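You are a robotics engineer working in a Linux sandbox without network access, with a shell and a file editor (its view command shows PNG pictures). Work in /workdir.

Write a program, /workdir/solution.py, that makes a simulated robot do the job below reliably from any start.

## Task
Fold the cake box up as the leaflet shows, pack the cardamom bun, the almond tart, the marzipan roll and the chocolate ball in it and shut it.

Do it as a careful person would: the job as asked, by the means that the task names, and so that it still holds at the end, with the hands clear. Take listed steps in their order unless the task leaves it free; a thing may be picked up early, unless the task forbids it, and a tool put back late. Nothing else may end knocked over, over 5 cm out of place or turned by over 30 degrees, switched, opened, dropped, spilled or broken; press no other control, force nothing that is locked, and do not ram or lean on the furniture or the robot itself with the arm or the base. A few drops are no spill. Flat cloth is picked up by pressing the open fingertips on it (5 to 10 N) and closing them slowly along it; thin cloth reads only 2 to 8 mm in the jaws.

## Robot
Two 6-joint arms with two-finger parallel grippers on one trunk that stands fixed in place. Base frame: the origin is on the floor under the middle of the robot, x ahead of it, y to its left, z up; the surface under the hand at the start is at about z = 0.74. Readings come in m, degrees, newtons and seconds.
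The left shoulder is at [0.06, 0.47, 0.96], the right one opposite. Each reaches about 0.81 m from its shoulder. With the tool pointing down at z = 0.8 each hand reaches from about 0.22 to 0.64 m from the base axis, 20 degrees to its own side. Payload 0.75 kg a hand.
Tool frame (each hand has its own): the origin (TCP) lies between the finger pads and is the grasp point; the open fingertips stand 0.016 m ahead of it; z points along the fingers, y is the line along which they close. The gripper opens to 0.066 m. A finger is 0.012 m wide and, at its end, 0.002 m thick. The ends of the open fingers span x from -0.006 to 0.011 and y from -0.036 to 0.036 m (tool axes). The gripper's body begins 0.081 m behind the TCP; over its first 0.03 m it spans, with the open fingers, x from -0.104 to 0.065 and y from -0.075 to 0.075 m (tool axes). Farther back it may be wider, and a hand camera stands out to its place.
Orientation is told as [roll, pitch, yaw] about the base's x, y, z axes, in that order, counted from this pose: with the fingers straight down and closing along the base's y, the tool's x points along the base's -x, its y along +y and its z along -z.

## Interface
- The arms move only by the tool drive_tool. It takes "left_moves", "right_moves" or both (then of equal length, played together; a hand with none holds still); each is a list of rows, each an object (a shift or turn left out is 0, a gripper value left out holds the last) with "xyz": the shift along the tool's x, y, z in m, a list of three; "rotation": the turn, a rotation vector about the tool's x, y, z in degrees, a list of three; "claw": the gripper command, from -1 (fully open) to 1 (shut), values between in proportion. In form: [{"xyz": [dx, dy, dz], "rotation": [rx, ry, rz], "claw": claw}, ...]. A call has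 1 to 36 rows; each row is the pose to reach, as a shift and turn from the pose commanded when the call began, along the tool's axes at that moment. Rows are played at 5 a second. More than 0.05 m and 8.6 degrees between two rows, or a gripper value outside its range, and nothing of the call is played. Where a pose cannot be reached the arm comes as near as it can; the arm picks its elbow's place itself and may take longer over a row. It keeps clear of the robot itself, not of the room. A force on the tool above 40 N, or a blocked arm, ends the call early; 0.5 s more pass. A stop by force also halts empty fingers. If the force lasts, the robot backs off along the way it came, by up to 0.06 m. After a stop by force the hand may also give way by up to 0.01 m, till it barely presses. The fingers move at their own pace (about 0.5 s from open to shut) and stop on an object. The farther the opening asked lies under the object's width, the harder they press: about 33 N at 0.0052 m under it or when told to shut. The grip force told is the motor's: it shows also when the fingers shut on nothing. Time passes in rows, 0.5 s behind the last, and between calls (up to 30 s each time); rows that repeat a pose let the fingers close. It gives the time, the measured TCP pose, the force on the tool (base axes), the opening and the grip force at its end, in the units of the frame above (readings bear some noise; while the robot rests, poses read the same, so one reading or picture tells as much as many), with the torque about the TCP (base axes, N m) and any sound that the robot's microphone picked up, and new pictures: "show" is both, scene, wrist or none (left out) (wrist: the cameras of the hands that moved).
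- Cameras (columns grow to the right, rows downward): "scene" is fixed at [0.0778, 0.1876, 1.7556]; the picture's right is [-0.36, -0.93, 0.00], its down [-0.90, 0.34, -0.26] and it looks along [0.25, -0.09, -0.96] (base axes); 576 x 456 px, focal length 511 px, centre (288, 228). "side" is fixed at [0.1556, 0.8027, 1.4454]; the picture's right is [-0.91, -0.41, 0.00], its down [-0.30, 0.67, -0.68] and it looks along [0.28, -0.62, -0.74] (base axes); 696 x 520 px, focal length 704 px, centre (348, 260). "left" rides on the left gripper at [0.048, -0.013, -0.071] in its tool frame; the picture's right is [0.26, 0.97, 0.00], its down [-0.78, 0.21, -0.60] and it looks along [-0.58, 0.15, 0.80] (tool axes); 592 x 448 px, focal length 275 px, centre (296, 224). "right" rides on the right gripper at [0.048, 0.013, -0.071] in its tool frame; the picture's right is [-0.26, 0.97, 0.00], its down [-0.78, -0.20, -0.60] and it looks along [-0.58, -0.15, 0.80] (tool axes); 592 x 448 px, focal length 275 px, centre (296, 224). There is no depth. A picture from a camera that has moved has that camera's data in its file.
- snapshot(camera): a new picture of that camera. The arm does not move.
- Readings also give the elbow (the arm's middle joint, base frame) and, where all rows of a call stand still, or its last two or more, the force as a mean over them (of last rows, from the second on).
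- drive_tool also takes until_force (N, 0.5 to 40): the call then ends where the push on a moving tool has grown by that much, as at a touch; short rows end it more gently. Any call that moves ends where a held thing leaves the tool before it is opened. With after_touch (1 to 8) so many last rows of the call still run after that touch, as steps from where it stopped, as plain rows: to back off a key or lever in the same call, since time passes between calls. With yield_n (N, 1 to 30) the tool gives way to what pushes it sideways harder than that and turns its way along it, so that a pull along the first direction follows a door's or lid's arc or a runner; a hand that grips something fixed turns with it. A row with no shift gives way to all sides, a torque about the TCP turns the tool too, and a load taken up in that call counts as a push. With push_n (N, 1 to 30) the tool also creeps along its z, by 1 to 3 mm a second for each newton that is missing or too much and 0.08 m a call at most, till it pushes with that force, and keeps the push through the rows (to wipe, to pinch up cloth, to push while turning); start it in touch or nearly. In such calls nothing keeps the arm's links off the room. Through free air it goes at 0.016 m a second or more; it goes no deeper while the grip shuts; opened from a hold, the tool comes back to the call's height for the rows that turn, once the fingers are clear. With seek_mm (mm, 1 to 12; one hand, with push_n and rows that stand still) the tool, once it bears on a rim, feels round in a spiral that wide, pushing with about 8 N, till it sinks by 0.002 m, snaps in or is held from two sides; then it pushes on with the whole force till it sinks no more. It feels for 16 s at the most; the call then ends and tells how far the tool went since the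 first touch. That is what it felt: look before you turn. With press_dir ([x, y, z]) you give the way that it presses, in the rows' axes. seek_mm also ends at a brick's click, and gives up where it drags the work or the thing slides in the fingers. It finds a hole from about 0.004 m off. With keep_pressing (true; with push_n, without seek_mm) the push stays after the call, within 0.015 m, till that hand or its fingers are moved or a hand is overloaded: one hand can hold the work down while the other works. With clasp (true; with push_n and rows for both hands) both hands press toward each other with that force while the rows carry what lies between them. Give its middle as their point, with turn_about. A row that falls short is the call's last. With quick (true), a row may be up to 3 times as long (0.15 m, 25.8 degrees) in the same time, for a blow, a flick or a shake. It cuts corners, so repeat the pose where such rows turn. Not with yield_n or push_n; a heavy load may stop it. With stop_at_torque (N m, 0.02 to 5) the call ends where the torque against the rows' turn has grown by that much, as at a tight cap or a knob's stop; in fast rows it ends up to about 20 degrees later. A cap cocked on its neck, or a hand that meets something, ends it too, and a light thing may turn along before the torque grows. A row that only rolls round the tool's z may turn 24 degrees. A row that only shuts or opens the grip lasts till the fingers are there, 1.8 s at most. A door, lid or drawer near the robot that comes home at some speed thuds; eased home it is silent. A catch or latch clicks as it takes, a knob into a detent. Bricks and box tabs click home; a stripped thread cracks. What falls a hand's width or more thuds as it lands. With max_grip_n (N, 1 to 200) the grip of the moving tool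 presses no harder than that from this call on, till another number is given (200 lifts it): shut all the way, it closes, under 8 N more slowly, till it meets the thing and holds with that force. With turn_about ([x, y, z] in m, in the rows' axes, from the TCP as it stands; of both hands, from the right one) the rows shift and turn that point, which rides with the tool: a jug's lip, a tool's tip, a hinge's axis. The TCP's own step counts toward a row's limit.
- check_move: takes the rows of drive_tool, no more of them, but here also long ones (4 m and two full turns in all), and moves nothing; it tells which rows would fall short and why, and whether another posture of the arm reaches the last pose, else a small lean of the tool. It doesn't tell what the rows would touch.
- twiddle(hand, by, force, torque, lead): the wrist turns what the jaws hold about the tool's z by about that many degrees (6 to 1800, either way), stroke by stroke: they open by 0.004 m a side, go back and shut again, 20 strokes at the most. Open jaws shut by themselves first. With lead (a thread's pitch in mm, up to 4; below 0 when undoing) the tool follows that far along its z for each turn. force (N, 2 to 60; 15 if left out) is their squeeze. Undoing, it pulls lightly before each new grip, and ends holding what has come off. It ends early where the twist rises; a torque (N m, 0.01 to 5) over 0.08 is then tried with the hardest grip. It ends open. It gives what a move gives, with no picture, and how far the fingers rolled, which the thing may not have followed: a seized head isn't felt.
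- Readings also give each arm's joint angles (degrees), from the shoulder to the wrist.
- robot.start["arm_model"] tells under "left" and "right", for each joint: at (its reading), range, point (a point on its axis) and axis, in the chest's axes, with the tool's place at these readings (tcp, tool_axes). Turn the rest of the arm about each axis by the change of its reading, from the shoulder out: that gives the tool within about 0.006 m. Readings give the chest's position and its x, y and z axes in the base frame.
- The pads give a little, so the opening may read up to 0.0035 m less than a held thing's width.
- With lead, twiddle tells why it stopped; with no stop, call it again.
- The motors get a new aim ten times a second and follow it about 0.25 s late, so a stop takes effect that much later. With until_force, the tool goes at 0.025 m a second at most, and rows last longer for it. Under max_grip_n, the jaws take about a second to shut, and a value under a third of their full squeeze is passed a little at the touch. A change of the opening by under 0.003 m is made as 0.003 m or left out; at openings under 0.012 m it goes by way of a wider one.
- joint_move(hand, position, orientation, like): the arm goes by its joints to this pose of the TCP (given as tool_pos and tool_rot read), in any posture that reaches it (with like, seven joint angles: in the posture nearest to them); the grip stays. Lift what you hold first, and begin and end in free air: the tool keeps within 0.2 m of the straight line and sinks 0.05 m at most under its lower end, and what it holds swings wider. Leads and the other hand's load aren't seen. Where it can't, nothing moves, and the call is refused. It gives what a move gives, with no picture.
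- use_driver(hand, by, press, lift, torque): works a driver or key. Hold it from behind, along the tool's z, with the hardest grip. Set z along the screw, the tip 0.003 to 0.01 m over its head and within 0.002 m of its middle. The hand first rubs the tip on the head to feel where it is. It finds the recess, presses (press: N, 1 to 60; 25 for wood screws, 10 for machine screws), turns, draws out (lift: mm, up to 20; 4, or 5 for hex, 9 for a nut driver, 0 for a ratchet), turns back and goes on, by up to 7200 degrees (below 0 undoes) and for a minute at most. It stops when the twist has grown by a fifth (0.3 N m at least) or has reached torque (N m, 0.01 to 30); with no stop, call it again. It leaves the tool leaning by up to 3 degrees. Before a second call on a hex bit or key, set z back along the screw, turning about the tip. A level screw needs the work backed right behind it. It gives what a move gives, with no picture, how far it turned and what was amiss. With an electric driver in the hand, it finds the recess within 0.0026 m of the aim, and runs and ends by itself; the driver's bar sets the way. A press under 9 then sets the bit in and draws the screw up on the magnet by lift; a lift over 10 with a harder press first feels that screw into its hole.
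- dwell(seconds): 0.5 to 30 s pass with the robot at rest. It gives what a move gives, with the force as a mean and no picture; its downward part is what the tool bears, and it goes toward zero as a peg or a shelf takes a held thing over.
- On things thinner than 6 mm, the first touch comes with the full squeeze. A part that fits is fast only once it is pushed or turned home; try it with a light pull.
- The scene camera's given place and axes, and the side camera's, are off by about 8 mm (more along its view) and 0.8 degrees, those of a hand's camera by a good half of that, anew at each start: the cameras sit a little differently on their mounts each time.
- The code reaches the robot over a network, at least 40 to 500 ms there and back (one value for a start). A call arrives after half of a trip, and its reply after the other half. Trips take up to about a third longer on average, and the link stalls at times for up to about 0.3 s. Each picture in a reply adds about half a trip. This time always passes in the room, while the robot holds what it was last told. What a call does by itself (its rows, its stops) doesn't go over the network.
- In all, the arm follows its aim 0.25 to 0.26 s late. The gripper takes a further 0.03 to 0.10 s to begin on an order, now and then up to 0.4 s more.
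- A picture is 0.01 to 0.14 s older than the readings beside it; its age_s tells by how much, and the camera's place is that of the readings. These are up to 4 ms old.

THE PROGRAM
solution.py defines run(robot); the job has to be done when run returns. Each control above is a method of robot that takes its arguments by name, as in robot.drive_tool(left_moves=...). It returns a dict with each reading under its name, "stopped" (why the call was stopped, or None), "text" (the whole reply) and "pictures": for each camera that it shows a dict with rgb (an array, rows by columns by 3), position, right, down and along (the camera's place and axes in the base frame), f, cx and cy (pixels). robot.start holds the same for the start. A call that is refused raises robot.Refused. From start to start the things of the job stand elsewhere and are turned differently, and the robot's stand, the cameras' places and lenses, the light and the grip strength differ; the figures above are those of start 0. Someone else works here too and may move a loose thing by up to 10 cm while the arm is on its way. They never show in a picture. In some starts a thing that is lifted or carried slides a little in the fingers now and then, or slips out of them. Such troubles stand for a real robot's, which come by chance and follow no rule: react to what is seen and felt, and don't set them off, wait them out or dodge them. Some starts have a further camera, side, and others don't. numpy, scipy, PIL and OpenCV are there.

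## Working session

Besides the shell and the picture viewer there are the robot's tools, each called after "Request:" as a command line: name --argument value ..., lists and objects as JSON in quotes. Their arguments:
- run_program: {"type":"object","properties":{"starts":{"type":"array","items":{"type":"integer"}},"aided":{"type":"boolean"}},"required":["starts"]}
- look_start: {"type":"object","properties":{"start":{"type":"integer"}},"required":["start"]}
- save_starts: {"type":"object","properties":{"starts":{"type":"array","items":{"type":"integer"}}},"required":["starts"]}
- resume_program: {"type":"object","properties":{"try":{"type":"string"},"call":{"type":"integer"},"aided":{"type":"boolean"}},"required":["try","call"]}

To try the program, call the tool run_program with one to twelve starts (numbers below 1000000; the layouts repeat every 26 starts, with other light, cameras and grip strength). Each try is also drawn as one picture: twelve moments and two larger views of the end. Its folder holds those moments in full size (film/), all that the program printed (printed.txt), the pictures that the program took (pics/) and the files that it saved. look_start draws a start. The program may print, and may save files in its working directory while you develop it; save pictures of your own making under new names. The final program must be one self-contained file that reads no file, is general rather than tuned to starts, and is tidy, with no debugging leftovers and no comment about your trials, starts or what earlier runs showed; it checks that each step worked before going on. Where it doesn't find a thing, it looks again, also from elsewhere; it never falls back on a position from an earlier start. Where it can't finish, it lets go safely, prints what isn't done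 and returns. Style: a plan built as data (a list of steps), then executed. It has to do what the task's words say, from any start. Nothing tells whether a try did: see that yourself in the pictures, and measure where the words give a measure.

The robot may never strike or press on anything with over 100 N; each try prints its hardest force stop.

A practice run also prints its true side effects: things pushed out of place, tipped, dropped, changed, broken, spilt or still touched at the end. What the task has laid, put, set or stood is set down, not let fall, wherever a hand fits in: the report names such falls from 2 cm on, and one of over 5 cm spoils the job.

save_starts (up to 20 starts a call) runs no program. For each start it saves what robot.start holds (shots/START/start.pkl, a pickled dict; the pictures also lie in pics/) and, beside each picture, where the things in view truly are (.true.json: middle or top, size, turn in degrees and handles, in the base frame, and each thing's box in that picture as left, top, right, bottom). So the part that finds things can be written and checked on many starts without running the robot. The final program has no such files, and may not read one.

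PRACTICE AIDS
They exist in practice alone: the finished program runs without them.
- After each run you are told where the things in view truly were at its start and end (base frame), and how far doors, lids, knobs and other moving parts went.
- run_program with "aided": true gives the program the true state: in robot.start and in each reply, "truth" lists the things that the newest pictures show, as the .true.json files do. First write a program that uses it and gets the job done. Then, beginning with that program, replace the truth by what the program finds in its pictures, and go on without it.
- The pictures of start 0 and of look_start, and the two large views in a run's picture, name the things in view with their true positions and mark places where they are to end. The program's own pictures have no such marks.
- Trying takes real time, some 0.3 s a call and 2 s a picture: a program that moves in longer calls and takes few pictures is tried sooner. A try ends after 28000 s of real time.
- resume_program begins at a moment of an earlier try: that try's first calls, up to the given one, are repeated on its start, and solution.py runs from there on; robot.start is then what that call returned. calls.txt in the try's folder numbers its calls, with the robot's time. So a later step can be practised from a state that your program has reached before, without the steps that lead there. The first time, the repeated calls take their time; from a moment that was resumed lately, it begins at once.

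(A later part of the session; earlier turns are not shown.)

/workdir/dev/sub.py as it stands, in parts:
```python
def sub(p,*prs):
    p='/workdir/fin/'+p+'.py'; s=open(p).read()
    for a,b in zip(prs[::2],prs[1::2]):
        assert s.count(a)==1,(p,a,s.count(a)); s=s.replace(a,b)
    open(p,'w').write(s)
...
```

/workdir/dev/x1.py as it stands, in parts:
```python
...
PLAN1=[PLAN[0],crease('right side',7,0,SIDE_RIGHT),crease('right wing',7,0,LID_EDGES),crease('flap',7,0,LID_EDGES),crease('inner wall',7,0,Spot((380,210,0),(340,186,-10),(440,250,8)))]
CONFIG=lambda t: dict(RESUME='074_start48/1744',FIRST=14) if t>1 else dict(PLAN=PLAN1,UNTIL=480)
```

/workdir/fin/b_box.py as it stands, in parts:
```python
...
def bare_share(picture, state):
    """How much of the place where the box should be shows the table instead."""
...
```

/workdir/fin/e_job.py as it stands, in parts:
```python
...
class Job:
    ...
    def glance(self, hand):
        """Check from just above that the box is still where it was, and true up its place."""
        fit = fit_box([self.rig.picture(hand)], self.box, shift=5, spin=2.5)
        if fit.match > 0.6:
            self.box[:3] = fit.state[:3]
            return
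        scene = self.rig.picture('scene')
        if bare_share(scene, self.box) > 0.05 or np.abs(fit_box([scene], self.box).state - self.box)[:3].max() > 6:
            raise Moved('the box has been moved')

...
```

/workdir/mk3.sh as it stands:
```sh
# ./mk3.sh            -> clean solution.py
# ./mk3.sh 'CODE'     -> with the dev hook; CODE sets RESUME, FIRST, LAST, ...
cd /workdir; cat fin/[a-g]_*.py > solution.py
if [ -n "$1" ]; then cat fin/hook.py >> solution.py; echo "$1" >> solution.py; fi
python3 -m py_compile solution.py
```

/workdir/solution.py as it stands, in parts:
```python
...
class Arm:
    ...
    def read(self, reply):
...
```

```bash
cd /workdir && cat fin/g_pack.py
```

```text
# ------------------------------------------------------------------------------------- the lid

def on_lid(wall, lid, along, inside=0):
    """The place on the lid so far along it and off its inner face, as seen from the back wall's hinge."""
    return 53.4 * polar(wall) + along * polar(wall + lid) + inside * polar(wall + lid + 90) + (0, 1.5)


def lid_angles(job):
    return [job.angle(name) for name in ('back wall', 'lid', 'flap')]


def look_at_lid(job, wall, lid):
    free = [{'back wall': wall, 'lid': lid}, {'flap': (30, 96)}]
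    job.look(lambda: job.aim((-40, 150, 230), 0, 0, 90, JAWS), free)


def hoist_lid(job):
    """Pull the lid up by its flap, taut, so that the back wall's crease gives and the lid's stays straight."""
    hinge, (wall, lid, flap) = Hinge(job, 'back wall'), lid_angles(job)

    def holding(wall, lid, flap, claw=0, pull=0, above=0):
        place = on_lid(wall, lid, 143) + (20 + above) * polar(wall + lid + flap)
        return hinge.aim(place, wall + lid + flap - 90, claw, pull * polar(wall + lid + 15))

    job.travel('left', holding(wall, lid, flap, 34, above=70))
    job.move('left', [holding(wall, lid, flap, 34)], speed=15, hold=1, free=True)
    job.move('left', [holding(wall, lid, flap)], hold=5)
    job.move('left', [holding(max(a, wall), 8, np.interp(a, (0, 50), (flap, 45)), pull=min(4, a / 4))
                      for a in (6, 12, 20, 30)], speed=15, hold=2)
    job.move('left', [holding(a, 8, f, pull=4) for a, f in ((42, 45), (52, 43), (62, 40))], speed=15, hold=5)
    job.move('left', [holding(45, 7, 45, pull=2), holding(24, 3, flap), holding(24, 3, flap, 36),
                      holding(24, 3, flap, 36), holding(24, 3, flap, 36, above=50)], speed=15, hold=1)
    job.expect({'back wall': 22})
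    look_at_lid(job, (0, 40), (-3, 24))


def push_lid_up(job):
    """Push the back wall upright from behind the lid's far end, and let it spring back."""
    hinge, (wall, lid, _) = Hinge(job, 'back wall'), lid_angles(job)
    edge = on_lid(wall, lid, 143)

    def behind(wall, lid, force=0):
        return hinge.aim(on_lid(wall, lid, 127, -4), -50, 0, force * polar(wall + lid + 70))

    job.travel('left', hinge.aim(edge + (45, 30), -50, 0))
    job.move('left', [hinge.aim(edge + (16, -26), -50)], hold=1, free=True)
    job.move('left', [behind(a, lid + 4, 1.5) for a in np.linspace(wall - 3, 65, 5)], speed=20, hold=1)
    job.move('left', [behind(a, 12, 2) for a in (75, 85, 94)], speed=15, hold=15)
    job.move('left', [behind(a, 6) for a in (80, 65, 50, 38)] + [hinge.aim(on_lid(38, 6, 127, -4) + (40, 0), -50)],
             hold=1)
    job.expect({'back wall': 42})
    look_at_lid(job, (15, 60), (-3, 24))


def raise_lid(job, spot):
    """Break the back wall's crease while the box is empty and the right hand can hold its floor."""
    place(job, spot)
    job.park('left')
    job.hold_down('right', (-35, 20, 3), 90, 22, 90, 18)
    if sum(lid_angles(job)[:2]) < 16:
        hoist_lid(job)
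    if sum(lid_angles(job)[:2]) >= 16 and job.arms['right'].aim.force.any():
        push_lid_up(job)
    job.lift('right', 0.1)


def shut_lid(job, spot):
    """The left hand stands the back wall up and tips the lid over; the right keeps the box in place and
    pushes the flap in behind the front wall."""
    place(job, spot)
    hinge, left, right = Hinge(job, 'back wall'), job.arms['left'], job.arms['right']
    job.travel('right', job.aim((0, -112, 90), 90, 45, 180, JAWS))
    job.glance('right')
    stop = job.aim((0, -82, 40), 90, 45, 180)
    job.move('right', [job.aim((0, -92, 40), 90, 45, 180)], hold=1, free=True)
    job.move('right', [stop], speed=5, hold=1)

    def under_lid(wall, lid, along, force=0, gap=0):
        push = force * polar(wall + lid + 90) + (0, -1.5 * (force > 1))
        return hinge.aim(on_lid(wall, lid, along, -3.5 - gap), -68, JAWS, push, -JAWS / 2)

    def on_wall(lean, force, down=2):
        return hinge.aim((2.2, 45.5), -lean, JAWS, (-force, -down), JAWS / 2)

    def front(place, push=0, down=0):
        return hinge.aim(place, 0, None, (push, -down))._replace(axes=stop.axes)

    def both(left_aims, right_aims, **how):
        job.rig.move({'left': left_aims, 'right': right_aims}, hold=2, **how)

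    wall, lid, flap = lid_angles(job)
    start = under_lid(wall, lid, 75, gap=10)
    job.travel('left', start._replace(place=start.place + job.vector(0, 0.085, 0.01)))
    job.move('left', [start], speed=20, hold=1, free=True)
    job.move('left', [under_lid(wall + 3, lid, 75, 1), under_lid(68, lid + 4, 70, 1.5)], speed=10, hold=2)
    both([under_lid(80, lid + 7, 64, 2), under_lid(90, lid + 10, 58, 2.5)], [front((-158.6, 40), 1)], speed=10)
    both([on_wall(64, 4.5, 1.5)], [front((-158.6, 40), 3.5)], speed=6)
    for lean in (46, 33):
        job.move('left', [on_wall(lean, 4.5)], swing=2.5, hold=2)
    both([on_wall(31, 1)], [front((-158.6, 40))])

    job.expect({'back wall': 90, 'lid': 67})
    job.fit([job.rig.picture('scene'), job.rig.picture('left')], [{'back wall': (84, 96), 'lid': (48, 81)}])
    wall, lid, _ = lid_angles(job)
    edge, hanging, push = on_lid(wall, lid, 143), wall + lid + flap, 2

    def on_flap(angle, push=0, gap=0):
        return front(edge + 29 * polar(angle) + (5 + gap) * polar(angle - 90), push)

    job.move('right', [front((-190, 45)), on_flap(hanging, gap=18)], speed=15, hold=1, free=True)
    job.move('right', [on_flap(hanging), on_flap((hanging + 250) / 2, 1), on_flap(250, 2)], speed=8, hold=2)
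    inside = (-142.6, edge[1] + 29 * sin(262) + 5 * sin(172))
    for _ in range(4):
        short = inside[0] - job.local(right.tips()[0])[1] + job.local(left.finger(hinge.outer))[1] - 3
        if short > 1.5:
            push += min(2, 0.15 * short)
            both([on_wall(31, push)], [front(inside, push)], speed=6)
    both([on_wall(20, push)], [front((inside[0], 61), push, 2)], speed=6, swing=3)
    both([on_wall(20, 1, 3)], [front((-165, 66)), front((-169, 110))], speed=12)
    job.move('left', [on_wall(9, 1, 4)], swing=3, hold=2)
    job.move('right', [front((-120, 110)), front((-120, 80))], speed=15, hold=1, free=True)
    job.move('right', [front((-120, 55), down=8)], speed=6, hold=5)
    away = raised(left.aim, 0)
    job.move('left', [away._replace(place=away.place + job.vector(0, y, z)) for y, z in ((0.008, 0.004), (0.08, 0.12))],
             speed=20, hold=1)
    job.rig.dwell(15)
    job.move('right', [front((-120, 58)), front((-130, 100)), front((-200, 170))], speed=8, hold=1)
    job.rig.dwell(5)
    job.expect({'back wall': 90, 'lid': 90, 'flap': 90})
    look_at_lid(job, (36, 96), (30, 96))


# ------------------------------------------------------------------------------------ the cakes

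FOOT = TABLE + 0.004


def overlook(job, place, height):
    """A picture from the right hand's camera, held straight over a place."""
    for lean, spin in product((20, 28, 36), (150, 180, 120)):
        axes = leaning(spin - 90, lean, spin + 180)
        aim = Aim(place + height * UP + axes @ (TIP - mount('right', np.zeros(6))[0]), axes, JAWS)
        if job.arms['right'].reaches(aim):
            job.travel('right', aim)
            return job.rig.picture('right')
    raise Unreachable('the right hand cannot look there')


def locate_cake(job, cake):
    """Look for a cake over the tray, then wherever the scene camera suggests, then all round."""
    if job.tray is None:
        job.park('right')
        scene = job.rig.picture('scene')
        seen = [find_cake(scene, each, np.array([0.42, -0.22, FOOT]), 220) for each in CAKES.values()]
        job.tray = np.median([sighting.place for sighting in seen], 0)
    places = [job.tray, job.at(0, -110, 4), job.at(0, -20, 4), job.tray + [0.09, 0, 0], job.tray - [0.09, 0, 0],
              job.tray - [0, 0.12, 0]]
    for place in places:
        with suppress(Unreachable):
            seen = find_cake(overlook(job, place, 0.27), cake, place, 170)
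            if seen.match > 0.38:
                return seen
    raise Failed('it is nowhere to be seen')


def in_box(job, place):
    x, y, _ = job.local(place)
    return abs(x) < 78 and abs(y) < 60


def grasp(cake, foot, lean, spin):
    """The Aim at which the pads lie on both sides of a cake's widest part."""
    ahead = (cake.girth - 8) * np.tan(np.radians(lean))
    return Aim(foot + np.r_[ahead * polar(spin - 90), 8] / 1000, leaning(spin - 90, lean, spin))


def pack(job, name, spot):
    """Take a cake gently from the tray and set it down in its slot."""
    cake, arm = CAKES[name], job.arms['right']
    place(job, spot)
    job.park('left')
    seen = locate_cake(job, cake)
    if in_box(job, seen.place):
        job.packed[name] = seen.place
        return

    def put(lean):
        return grasp(cake, job.at(*cake.slot[:2], 3.5), lean, cake.slot[2] + job.box[2])

    lean = next((lean for lean in range(20, 36, 3) if arm.reaches(put(lean), raised(put(lean), 0.075))), 36)
    length, width = 2 * half_sizes(cake)
    goal = arm.joints(put(lean))
    spins = seen.yaw + np.array([90, 270]) if length > width else np.arange(0, 360, 15)
    spins = [spin for spin in spins if arm.reaches(grasp(cake, seen.place, lean, spin))]
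    if not spins:
        raise Failed('it lies out of reach')
    spin = min(spins, key=lambda s: np.abs(arm.joints(grasp(cake, seen.place, lean, s), goal) - goal)[3:].sum())
    take = grasp(cake, seen.place, lean, spin)._replace(claw=min(JAWS, width + 20))
    job.travel('right', raised(take, 0.045))
    close_up = find_cake(job.rig.picture('right'), cake, seen.place, 24)
    if close_up.match < 0.3 or np.linalg.norm(close_up.place - seen.place) > 0.009:
        raise Failed('it has been moved')
    take = grasp(cake, (seen.place + close_up.place) / 2, lean, spin)
    job.move('right', [raised(take, 0.022)], speed=12, hold=1, free=True)
    job.move('right', [take], speed=7, hold=1, free=True)
    job.move('right', [take._replace(claw=0)], hold=9, grip=3)

    def holds():
        return 0.6 * width < arm.width < 1.25 * width and arm.squeeze > 0.8

    def set_down(aim):
        job.move('right', [raised(aim, 0.015)], speed=12, hold=1, free=True)
        job.move('right', [aim], speed=5, hold=1)
        job.move('right', [aim._replace(claw=min(JAWS, arm.width + 9))], hold=3)
        back = aim._replace(place=aim.place - 0.02 * aim.axes[:, 2])
        job.move('right', [back, raised(back, 0.085)], speed=15, hold=1, grip=200)

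    try:
        if not holds():
            raise Failed('the fingers did not get it')
        job.move('right', [raised(take, 0.07)], speed=15)
        job.move('right', job.rig.arc('right', arm.aim, raised(put(lean), 0.073)), speed=22, hold=1, free=True)
        if not holds():
            raise Failed('it slipped from the fingers')
        job.glance('right')
    except Failed:
        if holds():
            job.move('right', job.rig.arc('right', arm.aim, raised(take, arm.aim.place[2] - take.place[2])), speed=22)
            set_down(take)
        raise
    set_down(put(lean))
    seen = find_cake(job.rig.picture('right'), cake, job.at(*cake.slot[:2], 3), 45)
    if seen.match > 0.25 and in_box(job, seen.place):
        job.packed[name] = seen.place


# ------------------------------------------------------------------------------------- the plan

SIDE_RIGHT = Spot((370, 180, 2), (285, 140, -12), (390, 240, 16), [(150, 0)])
LID_EDGES = Spot((360, 150, 7), (305, 125, 2), (385, 210, 20))
SIDE_LEFT = Spot((418, 210, 0), (402, 186, -10), (440, 250, 5))
EARS_LEFT = Spot((390, 220, 0), (362, 181, -7), (420, 250, 7))
EARS_RIGHT = Spot((360, 220, 0), (311, 181, -7), (385, 245, 7), [(155, -60), (155, 60)])
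WEDGING = Spot((360, 215, 0), (335, 121, -7), (385, 237, 7), [(0, -200)])
PACKING = Spot((335, 110, -5), (311, 91, -10), (354, 128, 0))

# act(job, *details) is tried until done(job) holds. If it never does, the job goes on only if enough(job) holds.
Step = namedtuple('Step', 'what act details done enough tries', defaults=(None, 4))


def stays(name, least):
    return lambda job: job.angle(name) >= least


def crease(name, goal, least, spot, most=None):
    return Step(f'fold the {name} up', bend, (name, goal, spot, most), stays(name, goal), stays(name, least), 3)


def ear(side, end, goal, spot):
    name = f'{side} {end} ear'
    return Step(f'turn the {name} in', turn_in_ear, (side, end, goal, spot), stays(name, goal), stays(name, 55), 2)


def packing(name):
    return Step(f'pack the {name}', pack, (name, PACKING), lambda job: name in job.packed, tries=7)


PLAN = [
    Step('find the blank', calibrate, (), lambda job: job.room is not None),
    crease('right side', 58, 50, SIDE_RIGHT),
    crease('right wing', 82, 74, LID_EDGES),
    crease('flap', 42, 30, LID_EDGES, most=98),
    crease('left side', 58, 50, SIDE_LEFT),
    crease('left wing', 82, 74, SIDE_LEFT),
    crease('inner wall', 7, 6, SIDE_LEFT),
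    crease('left side', 86, 78, EARS_LEFT),
    ear('left', 'back', 66, EARS_LEFT),
    ear('left', 'front', 76, EARS_LEFT),
    crease('right side', 86, 78, EARS_RIGHT),
    ear('right', 'back', 66, EARS_RIGHT),
    ear('right', 'front', 76, EARS_RIGHT),
    Step('lift the front wall', wedge_front, (WEDGING,), stays('front wall', 25)),
    Step('roll the inner wall over and click it home', lock_front, (PACKING,), locked, rolled, 5),
    Step('raise the back wall and lid', raise_lid, (PACKING,), stays('back wall', 33), stays('back wall', 20)),
    *map(packing, CAKES),
    Step('shut the lid', shut_lid, (PACKING,), lambda job: min(lid_angles(job)[:2]) > 83, tries=3)]


def carry_out(job, step):
    """Try a step until it is done; tells why it isn't, or None."""
    trouble = 'it did not stay'
    for _ in range(step.tries):
        if step.done(job):
            return None
        try:
            step.act(job, *step.details)
        except Failed as failure:
            trouble = str(failure)
            job.let_go()
            with suppress(Failed):
                job.survey()
    return None if step.done(job) or step.enough and step.enough(job) else trouble


def run(robot):
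    job = Job(robot)
    for i, step in enumerate(PLAN):
        trouble = carry_out(job, step)
        if trouble:
            print(f'Could not {step.what}: {trouble}.')
            print('Not done:', '; '.join(left.what for left in PLAN[i:]))
            break
    else:
        print('The box is folded, packed and shut.')
    with suppress(Failed):
        job.park('left', 'right')
19:50 mk3.sh 'CODE' appends fin/hook.py (RESUME='run/n', FIRST, LAST, SETUP(job), UNTIL); fin/t_dry.py = offline dry run. Start 104+k = layout k.
```

```bash
cd /workdir && ls runs/075_start48/*.ck runs/074_start48/*.ck; grep -E '^---|^STOP|^===|^TEXT|^SHORT|^GLANCE' runs/075_start48/log.txt | cut -c1-200 | head -50; cat dev/sub.py; cat lgs.sh
```

```text
runs/074_start48/1744.ck
runs/074_start48/1759.ck
runs/074_start48/1784.ck
runs/074_start48/1799.ck
runs/074_start48/1832.ck
runs/075_start48/1761.ck
runs/075_start48/1776.ck
runs/075_start48/1816.ck
runs/075_start48/1830.ck
runs/075_start48/1844.ck
runs/075_start48/1871.ck
runs/075_start48/1885.ck
runs/075_start48/1887.ck
runs/075_start48/1928.ck
runs/075_start48/1966.ck
runs/075_start48/2004.ck
runs/075_start48/2042.ck
runs/075_start48/2080.ck
runs/075_start48/2116.ck
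runs/075_start48/2152.ck
=== STEP 14 roll the inner wall over 1744 t1513
GLANCE l 1749 t1519 357 211 1 d -0.7 -3.5 0.1 fw46 iw16 f60 rs82 rfe80 rbe80 rw88 ls78 lfe76(-4) lbe74(+8) lw90 
--- carry<roll_front 1761 t1529 359 214 1 d -0.3 -1.0 0.1 fw43 iw16 f60 rs82 rfe80 rbe80 rw88 ls88 lfe84 lbe74(+8) lw90 
GLANCE l 1764 t1531 359 214 1 d -0.8 1.2 0.1 fw43 iw16 f60 rs82 rfe80 rbe80 rw88 ls88 lfe84 lbe74(+8) lw90 
--- carry<roll_front 1776 t1544 332 110 -5 d 0.3 -2.1 -0.0 fw42 iw16 f60 rs88 rfe84 rbe80 rw88 ls88 lfe84 lbe74(+7) lw90 
GLANCE l 1779 t1548 332 110 -5 d -0.4 -3.3 -0.6 fw42 iw16 f60 rs88 rfe84 rbe80 rw88 ls88 lfe84 lbe74(+7) lw89 
SHORT left hand would fall short: row 18, 19, 20, 21, 22 (row 18: the arm would meet the other arm; short by 0.004 m and 4.0 degrees; no clear posture reaches the last pose from here; it does with the
--- FAILED 1814 Unreachable the left hand would fall short play<travel<look<survey<roll_front
--- survey<roll_front 1816 t1589 329 111 -5 d 0.5 -3.2 0.0 fw90 iw178(+3) f60(-6) rs90(-4) rfe90(-14) rbe80 rw88(-4) ls91(-17) lfe90(-15) lbe71(-69) lw89(-3) 
=== end None 1816 t1589 329 111 -5 d 0.5 -3.2 0.0 fw90 iw178(+3) f60(-6) rs90(-4) rfe90(-14) rbe80 rw88(-4) ls91(-17) lfe90(-15) lbe71(-69) lw89(-3) 
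=== STEP 15 click its tabs home 1816 t1589
--- FAILED 1822 Moved the box has been moved glance<land<lock_front<run<run
--- survey<run 1830 t1612 329 111 -5 d 0.5 0.4 -0.1 fw90(-3) iw178(+4) f60(-5) rs90(-3) rfe90(-13) rbe80 rw88(-4) ls91(-17) lfe90(-14) lbe71(-69) lw89(-3) 
--- FAILED 1836 Moved the box has been moved glance<land<lock_front<run<run
--- survey<run 1844 t1636 329 111 -5 d 0.7 -0.1 -0.0 fw90 iw178(+4) f60(+3) rs90 rfe90(-7) rbe80(+3) rw88(-6) ls91 lfe90(-14) lbe71(-69) lw89(-3) 
=== end None 1844 t1636 329 111 -5 d 0.7 -0.1 -0.0 fw90 iw178(+4) f60(+3) rs90 rfe90(-7) rbe80(+3) rw88(-6) ls91 lfe90(-14) lbe71(-69) lw89(-3) 
=== STEP 16 raise the back wall and lid 1844 t1636
GLANCE r 1849 t1648 329 111 -5 d 0.3 1.3 -0.2 fw90 iw178(+4) f60(+3) rs90 rfe90(-7) rbe80(+3) rw88(-6) ls91 lfe90(-14) lbe71(-69) lw89(-3) 
--- look_at_lid<hoist_lid 1871 t1672 332 115 -5 d 0.1 -0.6 0.4 fw49 iw111 bw21(+3) f60 rs84(-5) rfe82(-34) rbe81 rw88 ls82(-3) lfe80(-6) lbe83(-81) lw89 
--- look_at_lid<push_lid_up 1885 t1698 332 115 -5 d 0.7 1.2 0.3 fw49(-3) iw111 bw40 l0(+3) f59 rs82 rfe82(-37) rbe81 rw88 ls82(-3) lfe80(-4) lbe83(-81) lw89 
=== end None 1887 t1702 332 115 -5 d 0.7 1.2 0.3 fw49(-3) iw111 bw40 l0(+3) f59 rs82 rfe82(-37) rbe81 rw88 ls82(-3) lfe80(-4) lbe83(-81) lw89 
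=== STEP 17 pack the cardamom bun 1887 t1702
--- FAILED 1912 Moved the box has been moved glance<pack<run<run<<module>
--- survey<run 1928 t1759 332 115 -5 d 0.4 -1.4 0.1 fw49 iw111 bw40 l4 f59 rs82 rfe80(-35) rbe81 rw88 ls82(-3) lfe80(-4) lbe83(-81) lw89 
--- FAILED 1950 Moved the box has been moved glance<pack<run<run<<module>
--- survey<run 1966 t1816 332 115 -5 d -1.8 -1.4 0.2 fw49 iw111 bw40 l4 f59 rs82 rfe80(-34) rbe81 rw88 ls82(-3) lfe80(-4) lbe83(-81) lw89 
--- FAILED 1988 Moved the box has been moved glance<pack<run<run<<module>
--- survey<run 2004 t1873 332 115 -5 d 0.2 -1.3 0.1 fw49 iw111 bw40 l4 f59 rs82 rfe80(-34) rbe81 rw88 ls82(-3) lfe80(-4) lbe83(-81) lw89 
--- FAILED 2026 Moved the box has been moved glance<pack<run<run<<module>
--- survey<run 2042 t1928 332 115 -5 d -0.1 -1.5 0.1 fw49 iw111 bw40 l4 f59 rs82 rfe80(-34) rbe81 rw88 ls82(-3) lfe80(-4) lbe83(-81) lw89 
--- FAILED 2064 Moved the box has been moved glance<pack<run<run<<module>
--- survey<run 2080 t1985 332 115 -5 d -0.3 -1.7 0.1 fw49 iw111 bw40 l4 f59 rs82(-3) rfe80(-33) rbe81 rw88 ls82(-3) lfe80(-4) lbe83(-81) lw89 
--- FAILED 2100 Moved the box has been moved glance<pack<run<run<<module>
--- survey<run 2116 t2042 332 115 -5 d -0.3 -1.8 0.1 fw49 iw111 bw40 l4 f59 rs82(-3) rfe80(-33) rbe81 rw88 ls82(-3) lfe80(-4) lbe83(-81) lw89(-3) 
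--- FAILED 2136 Moved the box has been moved glance<pack<run<run<<module>
--- survey<run 2152 t2099 332 115 -5 d -0.4 -1.7 0.2 fw49 iw111 bw40 l4 f59 rs82(-3) rfe80(-33) rbe81 rw88 ls82(-3) lfe80(-4) lbe83(-81) lw89(-3) 
=== end the box has been moved 2152 t2099 332 115 -5 d -0.4 -1.7 0.2 fw49 iw111 bw40 l4 f59 rs82(-3) rfe80(-33) rbe81 rw88 ls82(-3) lfe80(-4) lbe83(-81) lw89(-3) 
=== cpu 15 mem 207540
def sub(p,*prs):
    p='/workdir/fin/'+p+'.py'; s=open(p).read()
    for a,b in zip(prs[::2],prs[1::2]):
        assert s.count(a)==1,(p,a,s.count(a)); s=s.replace(a,b)
    open(p,'w').write(s)
def cut(p,a,b,new):
    p='/workdir/fin/'+p+'.py'; s=open(p).read(); i=s.index(a); j=s.index(b,i) if b else len(s); open(p,'w').write(s[:i]+new+s[j:])
# ./lgs.sh nruns width [pattern]: the '---' lines of the last nruns runs
for d in $(ls -d /workdir/runs/* | tail -$1); do echo "## $(basename $d)"; grep -E -- "${3:-^---|^STOP|^CAL}" $d/log.txt | sed -E "s/ +/ /g; s/'//g; s/\[ /[/g; s/\. / /g; s/\.\]/]/g; s/STOP stopped in row/STOP/" | cut -c1-$2; done
```

```bash
cd /workdir && python3 - <<'E'
exec(open('/workdir/dev/sub.py').read())
sub('e_job','bare_share(scene, self.box) > 0.05','bare_share(scene, self.box) > 0.035')
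E
sed -i "s#RESUME='074_start48/1744'#RESUME='075_start48/1776'#" dev/x1.py && ./mk3.sh "$(cat dev/x1.py)" && tail -3 solution.py
```

```text
    log('PIN', short(hinge.name), 'H' if high else '-', 'F' if fast else '-', f'{before:.1f}=>{P.state()[SLOT[hinge.name]]:.1f}', *o)
PLAN1=[PLAN[0],crease('right side',7,0,SIDE_RIGHT),crease('right wing',7,0,LID_EDGES),crease('flap',7,0,LID_EDGES),crease('inner wall',7,0,Spot((380,210,0),(340,186,-10),(440,250,8)))]
CONFIG=lambda t: dict(RESUME='075_start48/1776',FIRST=14) if t>1 else dict(PLAN=PLAN1,UNTIL=480)
```

Request:
resume_program --try "075_start48" --call 1776 --aided true

```text
start 48: the program ran to its end; ended at 2510 s after 771 calls; force stops 0; side effects: cake tart was dropped, not set down; almond tart was let fall 10 cm into its place; picture: runs/076_start48/film.png
truly, at the start (base frame, m): cake box middle [0.378, 0.155, 0.741], turned 2.0 degrees; cardamom bun middle [0.369, -0.141, 0.757], turned -163.0 degrees; cake box inside top [0.378, 0.156, 0.743], turned 2.0 degrees; almond tart middle [0.316, -0.253, 0.757], turned -79.0 degrees; marzipan roll middle [0.399, -0.229, 0.756], turned -68.0 degrees; chocolate ball middle [0.288, -0.162, 0.759], turned -163.0 degrees; cake box front wall middle [0.381, 0.052, 0.741], turned to -0.0 degrees (shut 90.0, open 0.0); cake box left side middle [0.26, 0.151, 0.741], turned to -0.0 degrees (shut 90.0, open 0.0); cake box wall top middle [0.382, 0.022, 0.741], turned to -0.0 degrees (shut 90.0, open 0.0); cake box left front ear middle [0.263, 0.049, 0.741], turned to -0.0 degrees (shut 90.0, open 0.0); cake box inner wall middle [0.383, -0.008, 0.741], turned to -0.0 degrees (shut 90.0, open 0.0); cake tray middle [0.344, -0.198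, 0.745], turned -163.0 degrees; cake box back wall middle [0.375, 0.258, 0.741], turned to -0.0 degrees (shut 90.0, open 0.0); cake box right side middle [0.496, 0.159, 0.741], turned to -0.0 degrees (shut 90.0, open 0.0); cake box right front ear middle [0.499, 0.056, 0.741], turned to -0.0 degrees (shut 90.0, open 0.0); cake box left back ear middle [0.257, 0.253, 0.741], turned to 0.0 degrees (shut 90.0, open 0.0)
truly, at the end (base frame, m): cake box middle [0.333, 0.104, 0.741], turned -5.0 degrees; cardamom bun middle [0.359, 0.143, 0.756], turned -135.0 degrees; cake box inside top [0.333, 0.106, 0.743], turned -5.0 degrees; almond tart middle [0.314, -0.262, 0.757], turned -81.0 degrees; marzipan roll middle [0.418, -0.224, 0.756], turned -67.0 degrees; chocolate ball middle [0.307, -0.159, 0.759], turned -163.0 degrees; cake box lid flap middle [0.353, 0.333, 0.882], turned to 59.0 degrees (shut 90.0, open 0.0); cake box left lid wing middle [0.26, 0.277, 0.835], turned to 89.3 degrees (shut 90.0, open 0.0); cake box lid middle [0.348, 0.279, 0.817], turned to -0.2 degrees (shut 90.0, open 0.0); cake box right lid wing middle [0.435, 0.262, 0.835], turned to 87.6 degrees (shut 90.0, open 0.0); cake tray middle [0.361, -0.195, 0.745], turned -164.0 degrees; cake box back wall middle [0.341, 0.201, 0.758], turned to 37.5 degrees (shut 90.0, open 0.0); cake box left back ear middle [0.274, 0.186, 0.771], turned to 82.7 degrees (shut 90.0, open 0.0); cake box right back ear middle [0.403, 0.175, 0.769], turned to 83.0 degrees (shut 90.0, open 0.0); cake box left side middle [0.239, 0.112, 0.768], turned to 82.9 degrees (shut 90.0, open 0.0); cake box wall top middle [0.323, -0.007, 0.785], turned to 51.9 degrees (shut 90.0, open 0.0)
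truly, parts that move: cake box front wall turns from 90 (shut) to 0 (open) degrees: -0 at the start, -0 to 90.6 on the way, 48.5 at the end; cake box left side turns from 90 (shut) to 0 (open) degrees: -0 at the start, -0 to 90.5 on the way, 82.9 at the end; cake box wall top turns from 90 (shut) to 0 (open) degrees: -0 at the start, -0 to 98.3 on the way, 51.9 at the end; cake box left front ear turns from 90 (shut) to 0 (open) degrees: -0 at the start, -0 to 92.2 on the way, 80.9 at the end; cake box inner wall turns from 90 (shut) to 0 (open) degrees: -0 at the start, -0 to 109.3 on the way, 59.7 at the end; cake box back wall turns from 90 (shut) to 0 (open) degrees: -0 at the start, -1.4 to 90.6 on the way, 37.5 at the end; cake box right side turns from 90 (shut) to 0 (open) degrees: -0 at the start, -0 to 90.5 on the way, 87.6 at the end; cake box right front ear turns from 90 (shut) to 0 (open) degrees: -0 at the start, -0 to 92.7 on the way, 84.9 at the end
Could not pack the almond tart: the box has been moved.
Not done: pack the almond tart; pack the marzipan roll; pack the chocolate ball; shut the lid
```

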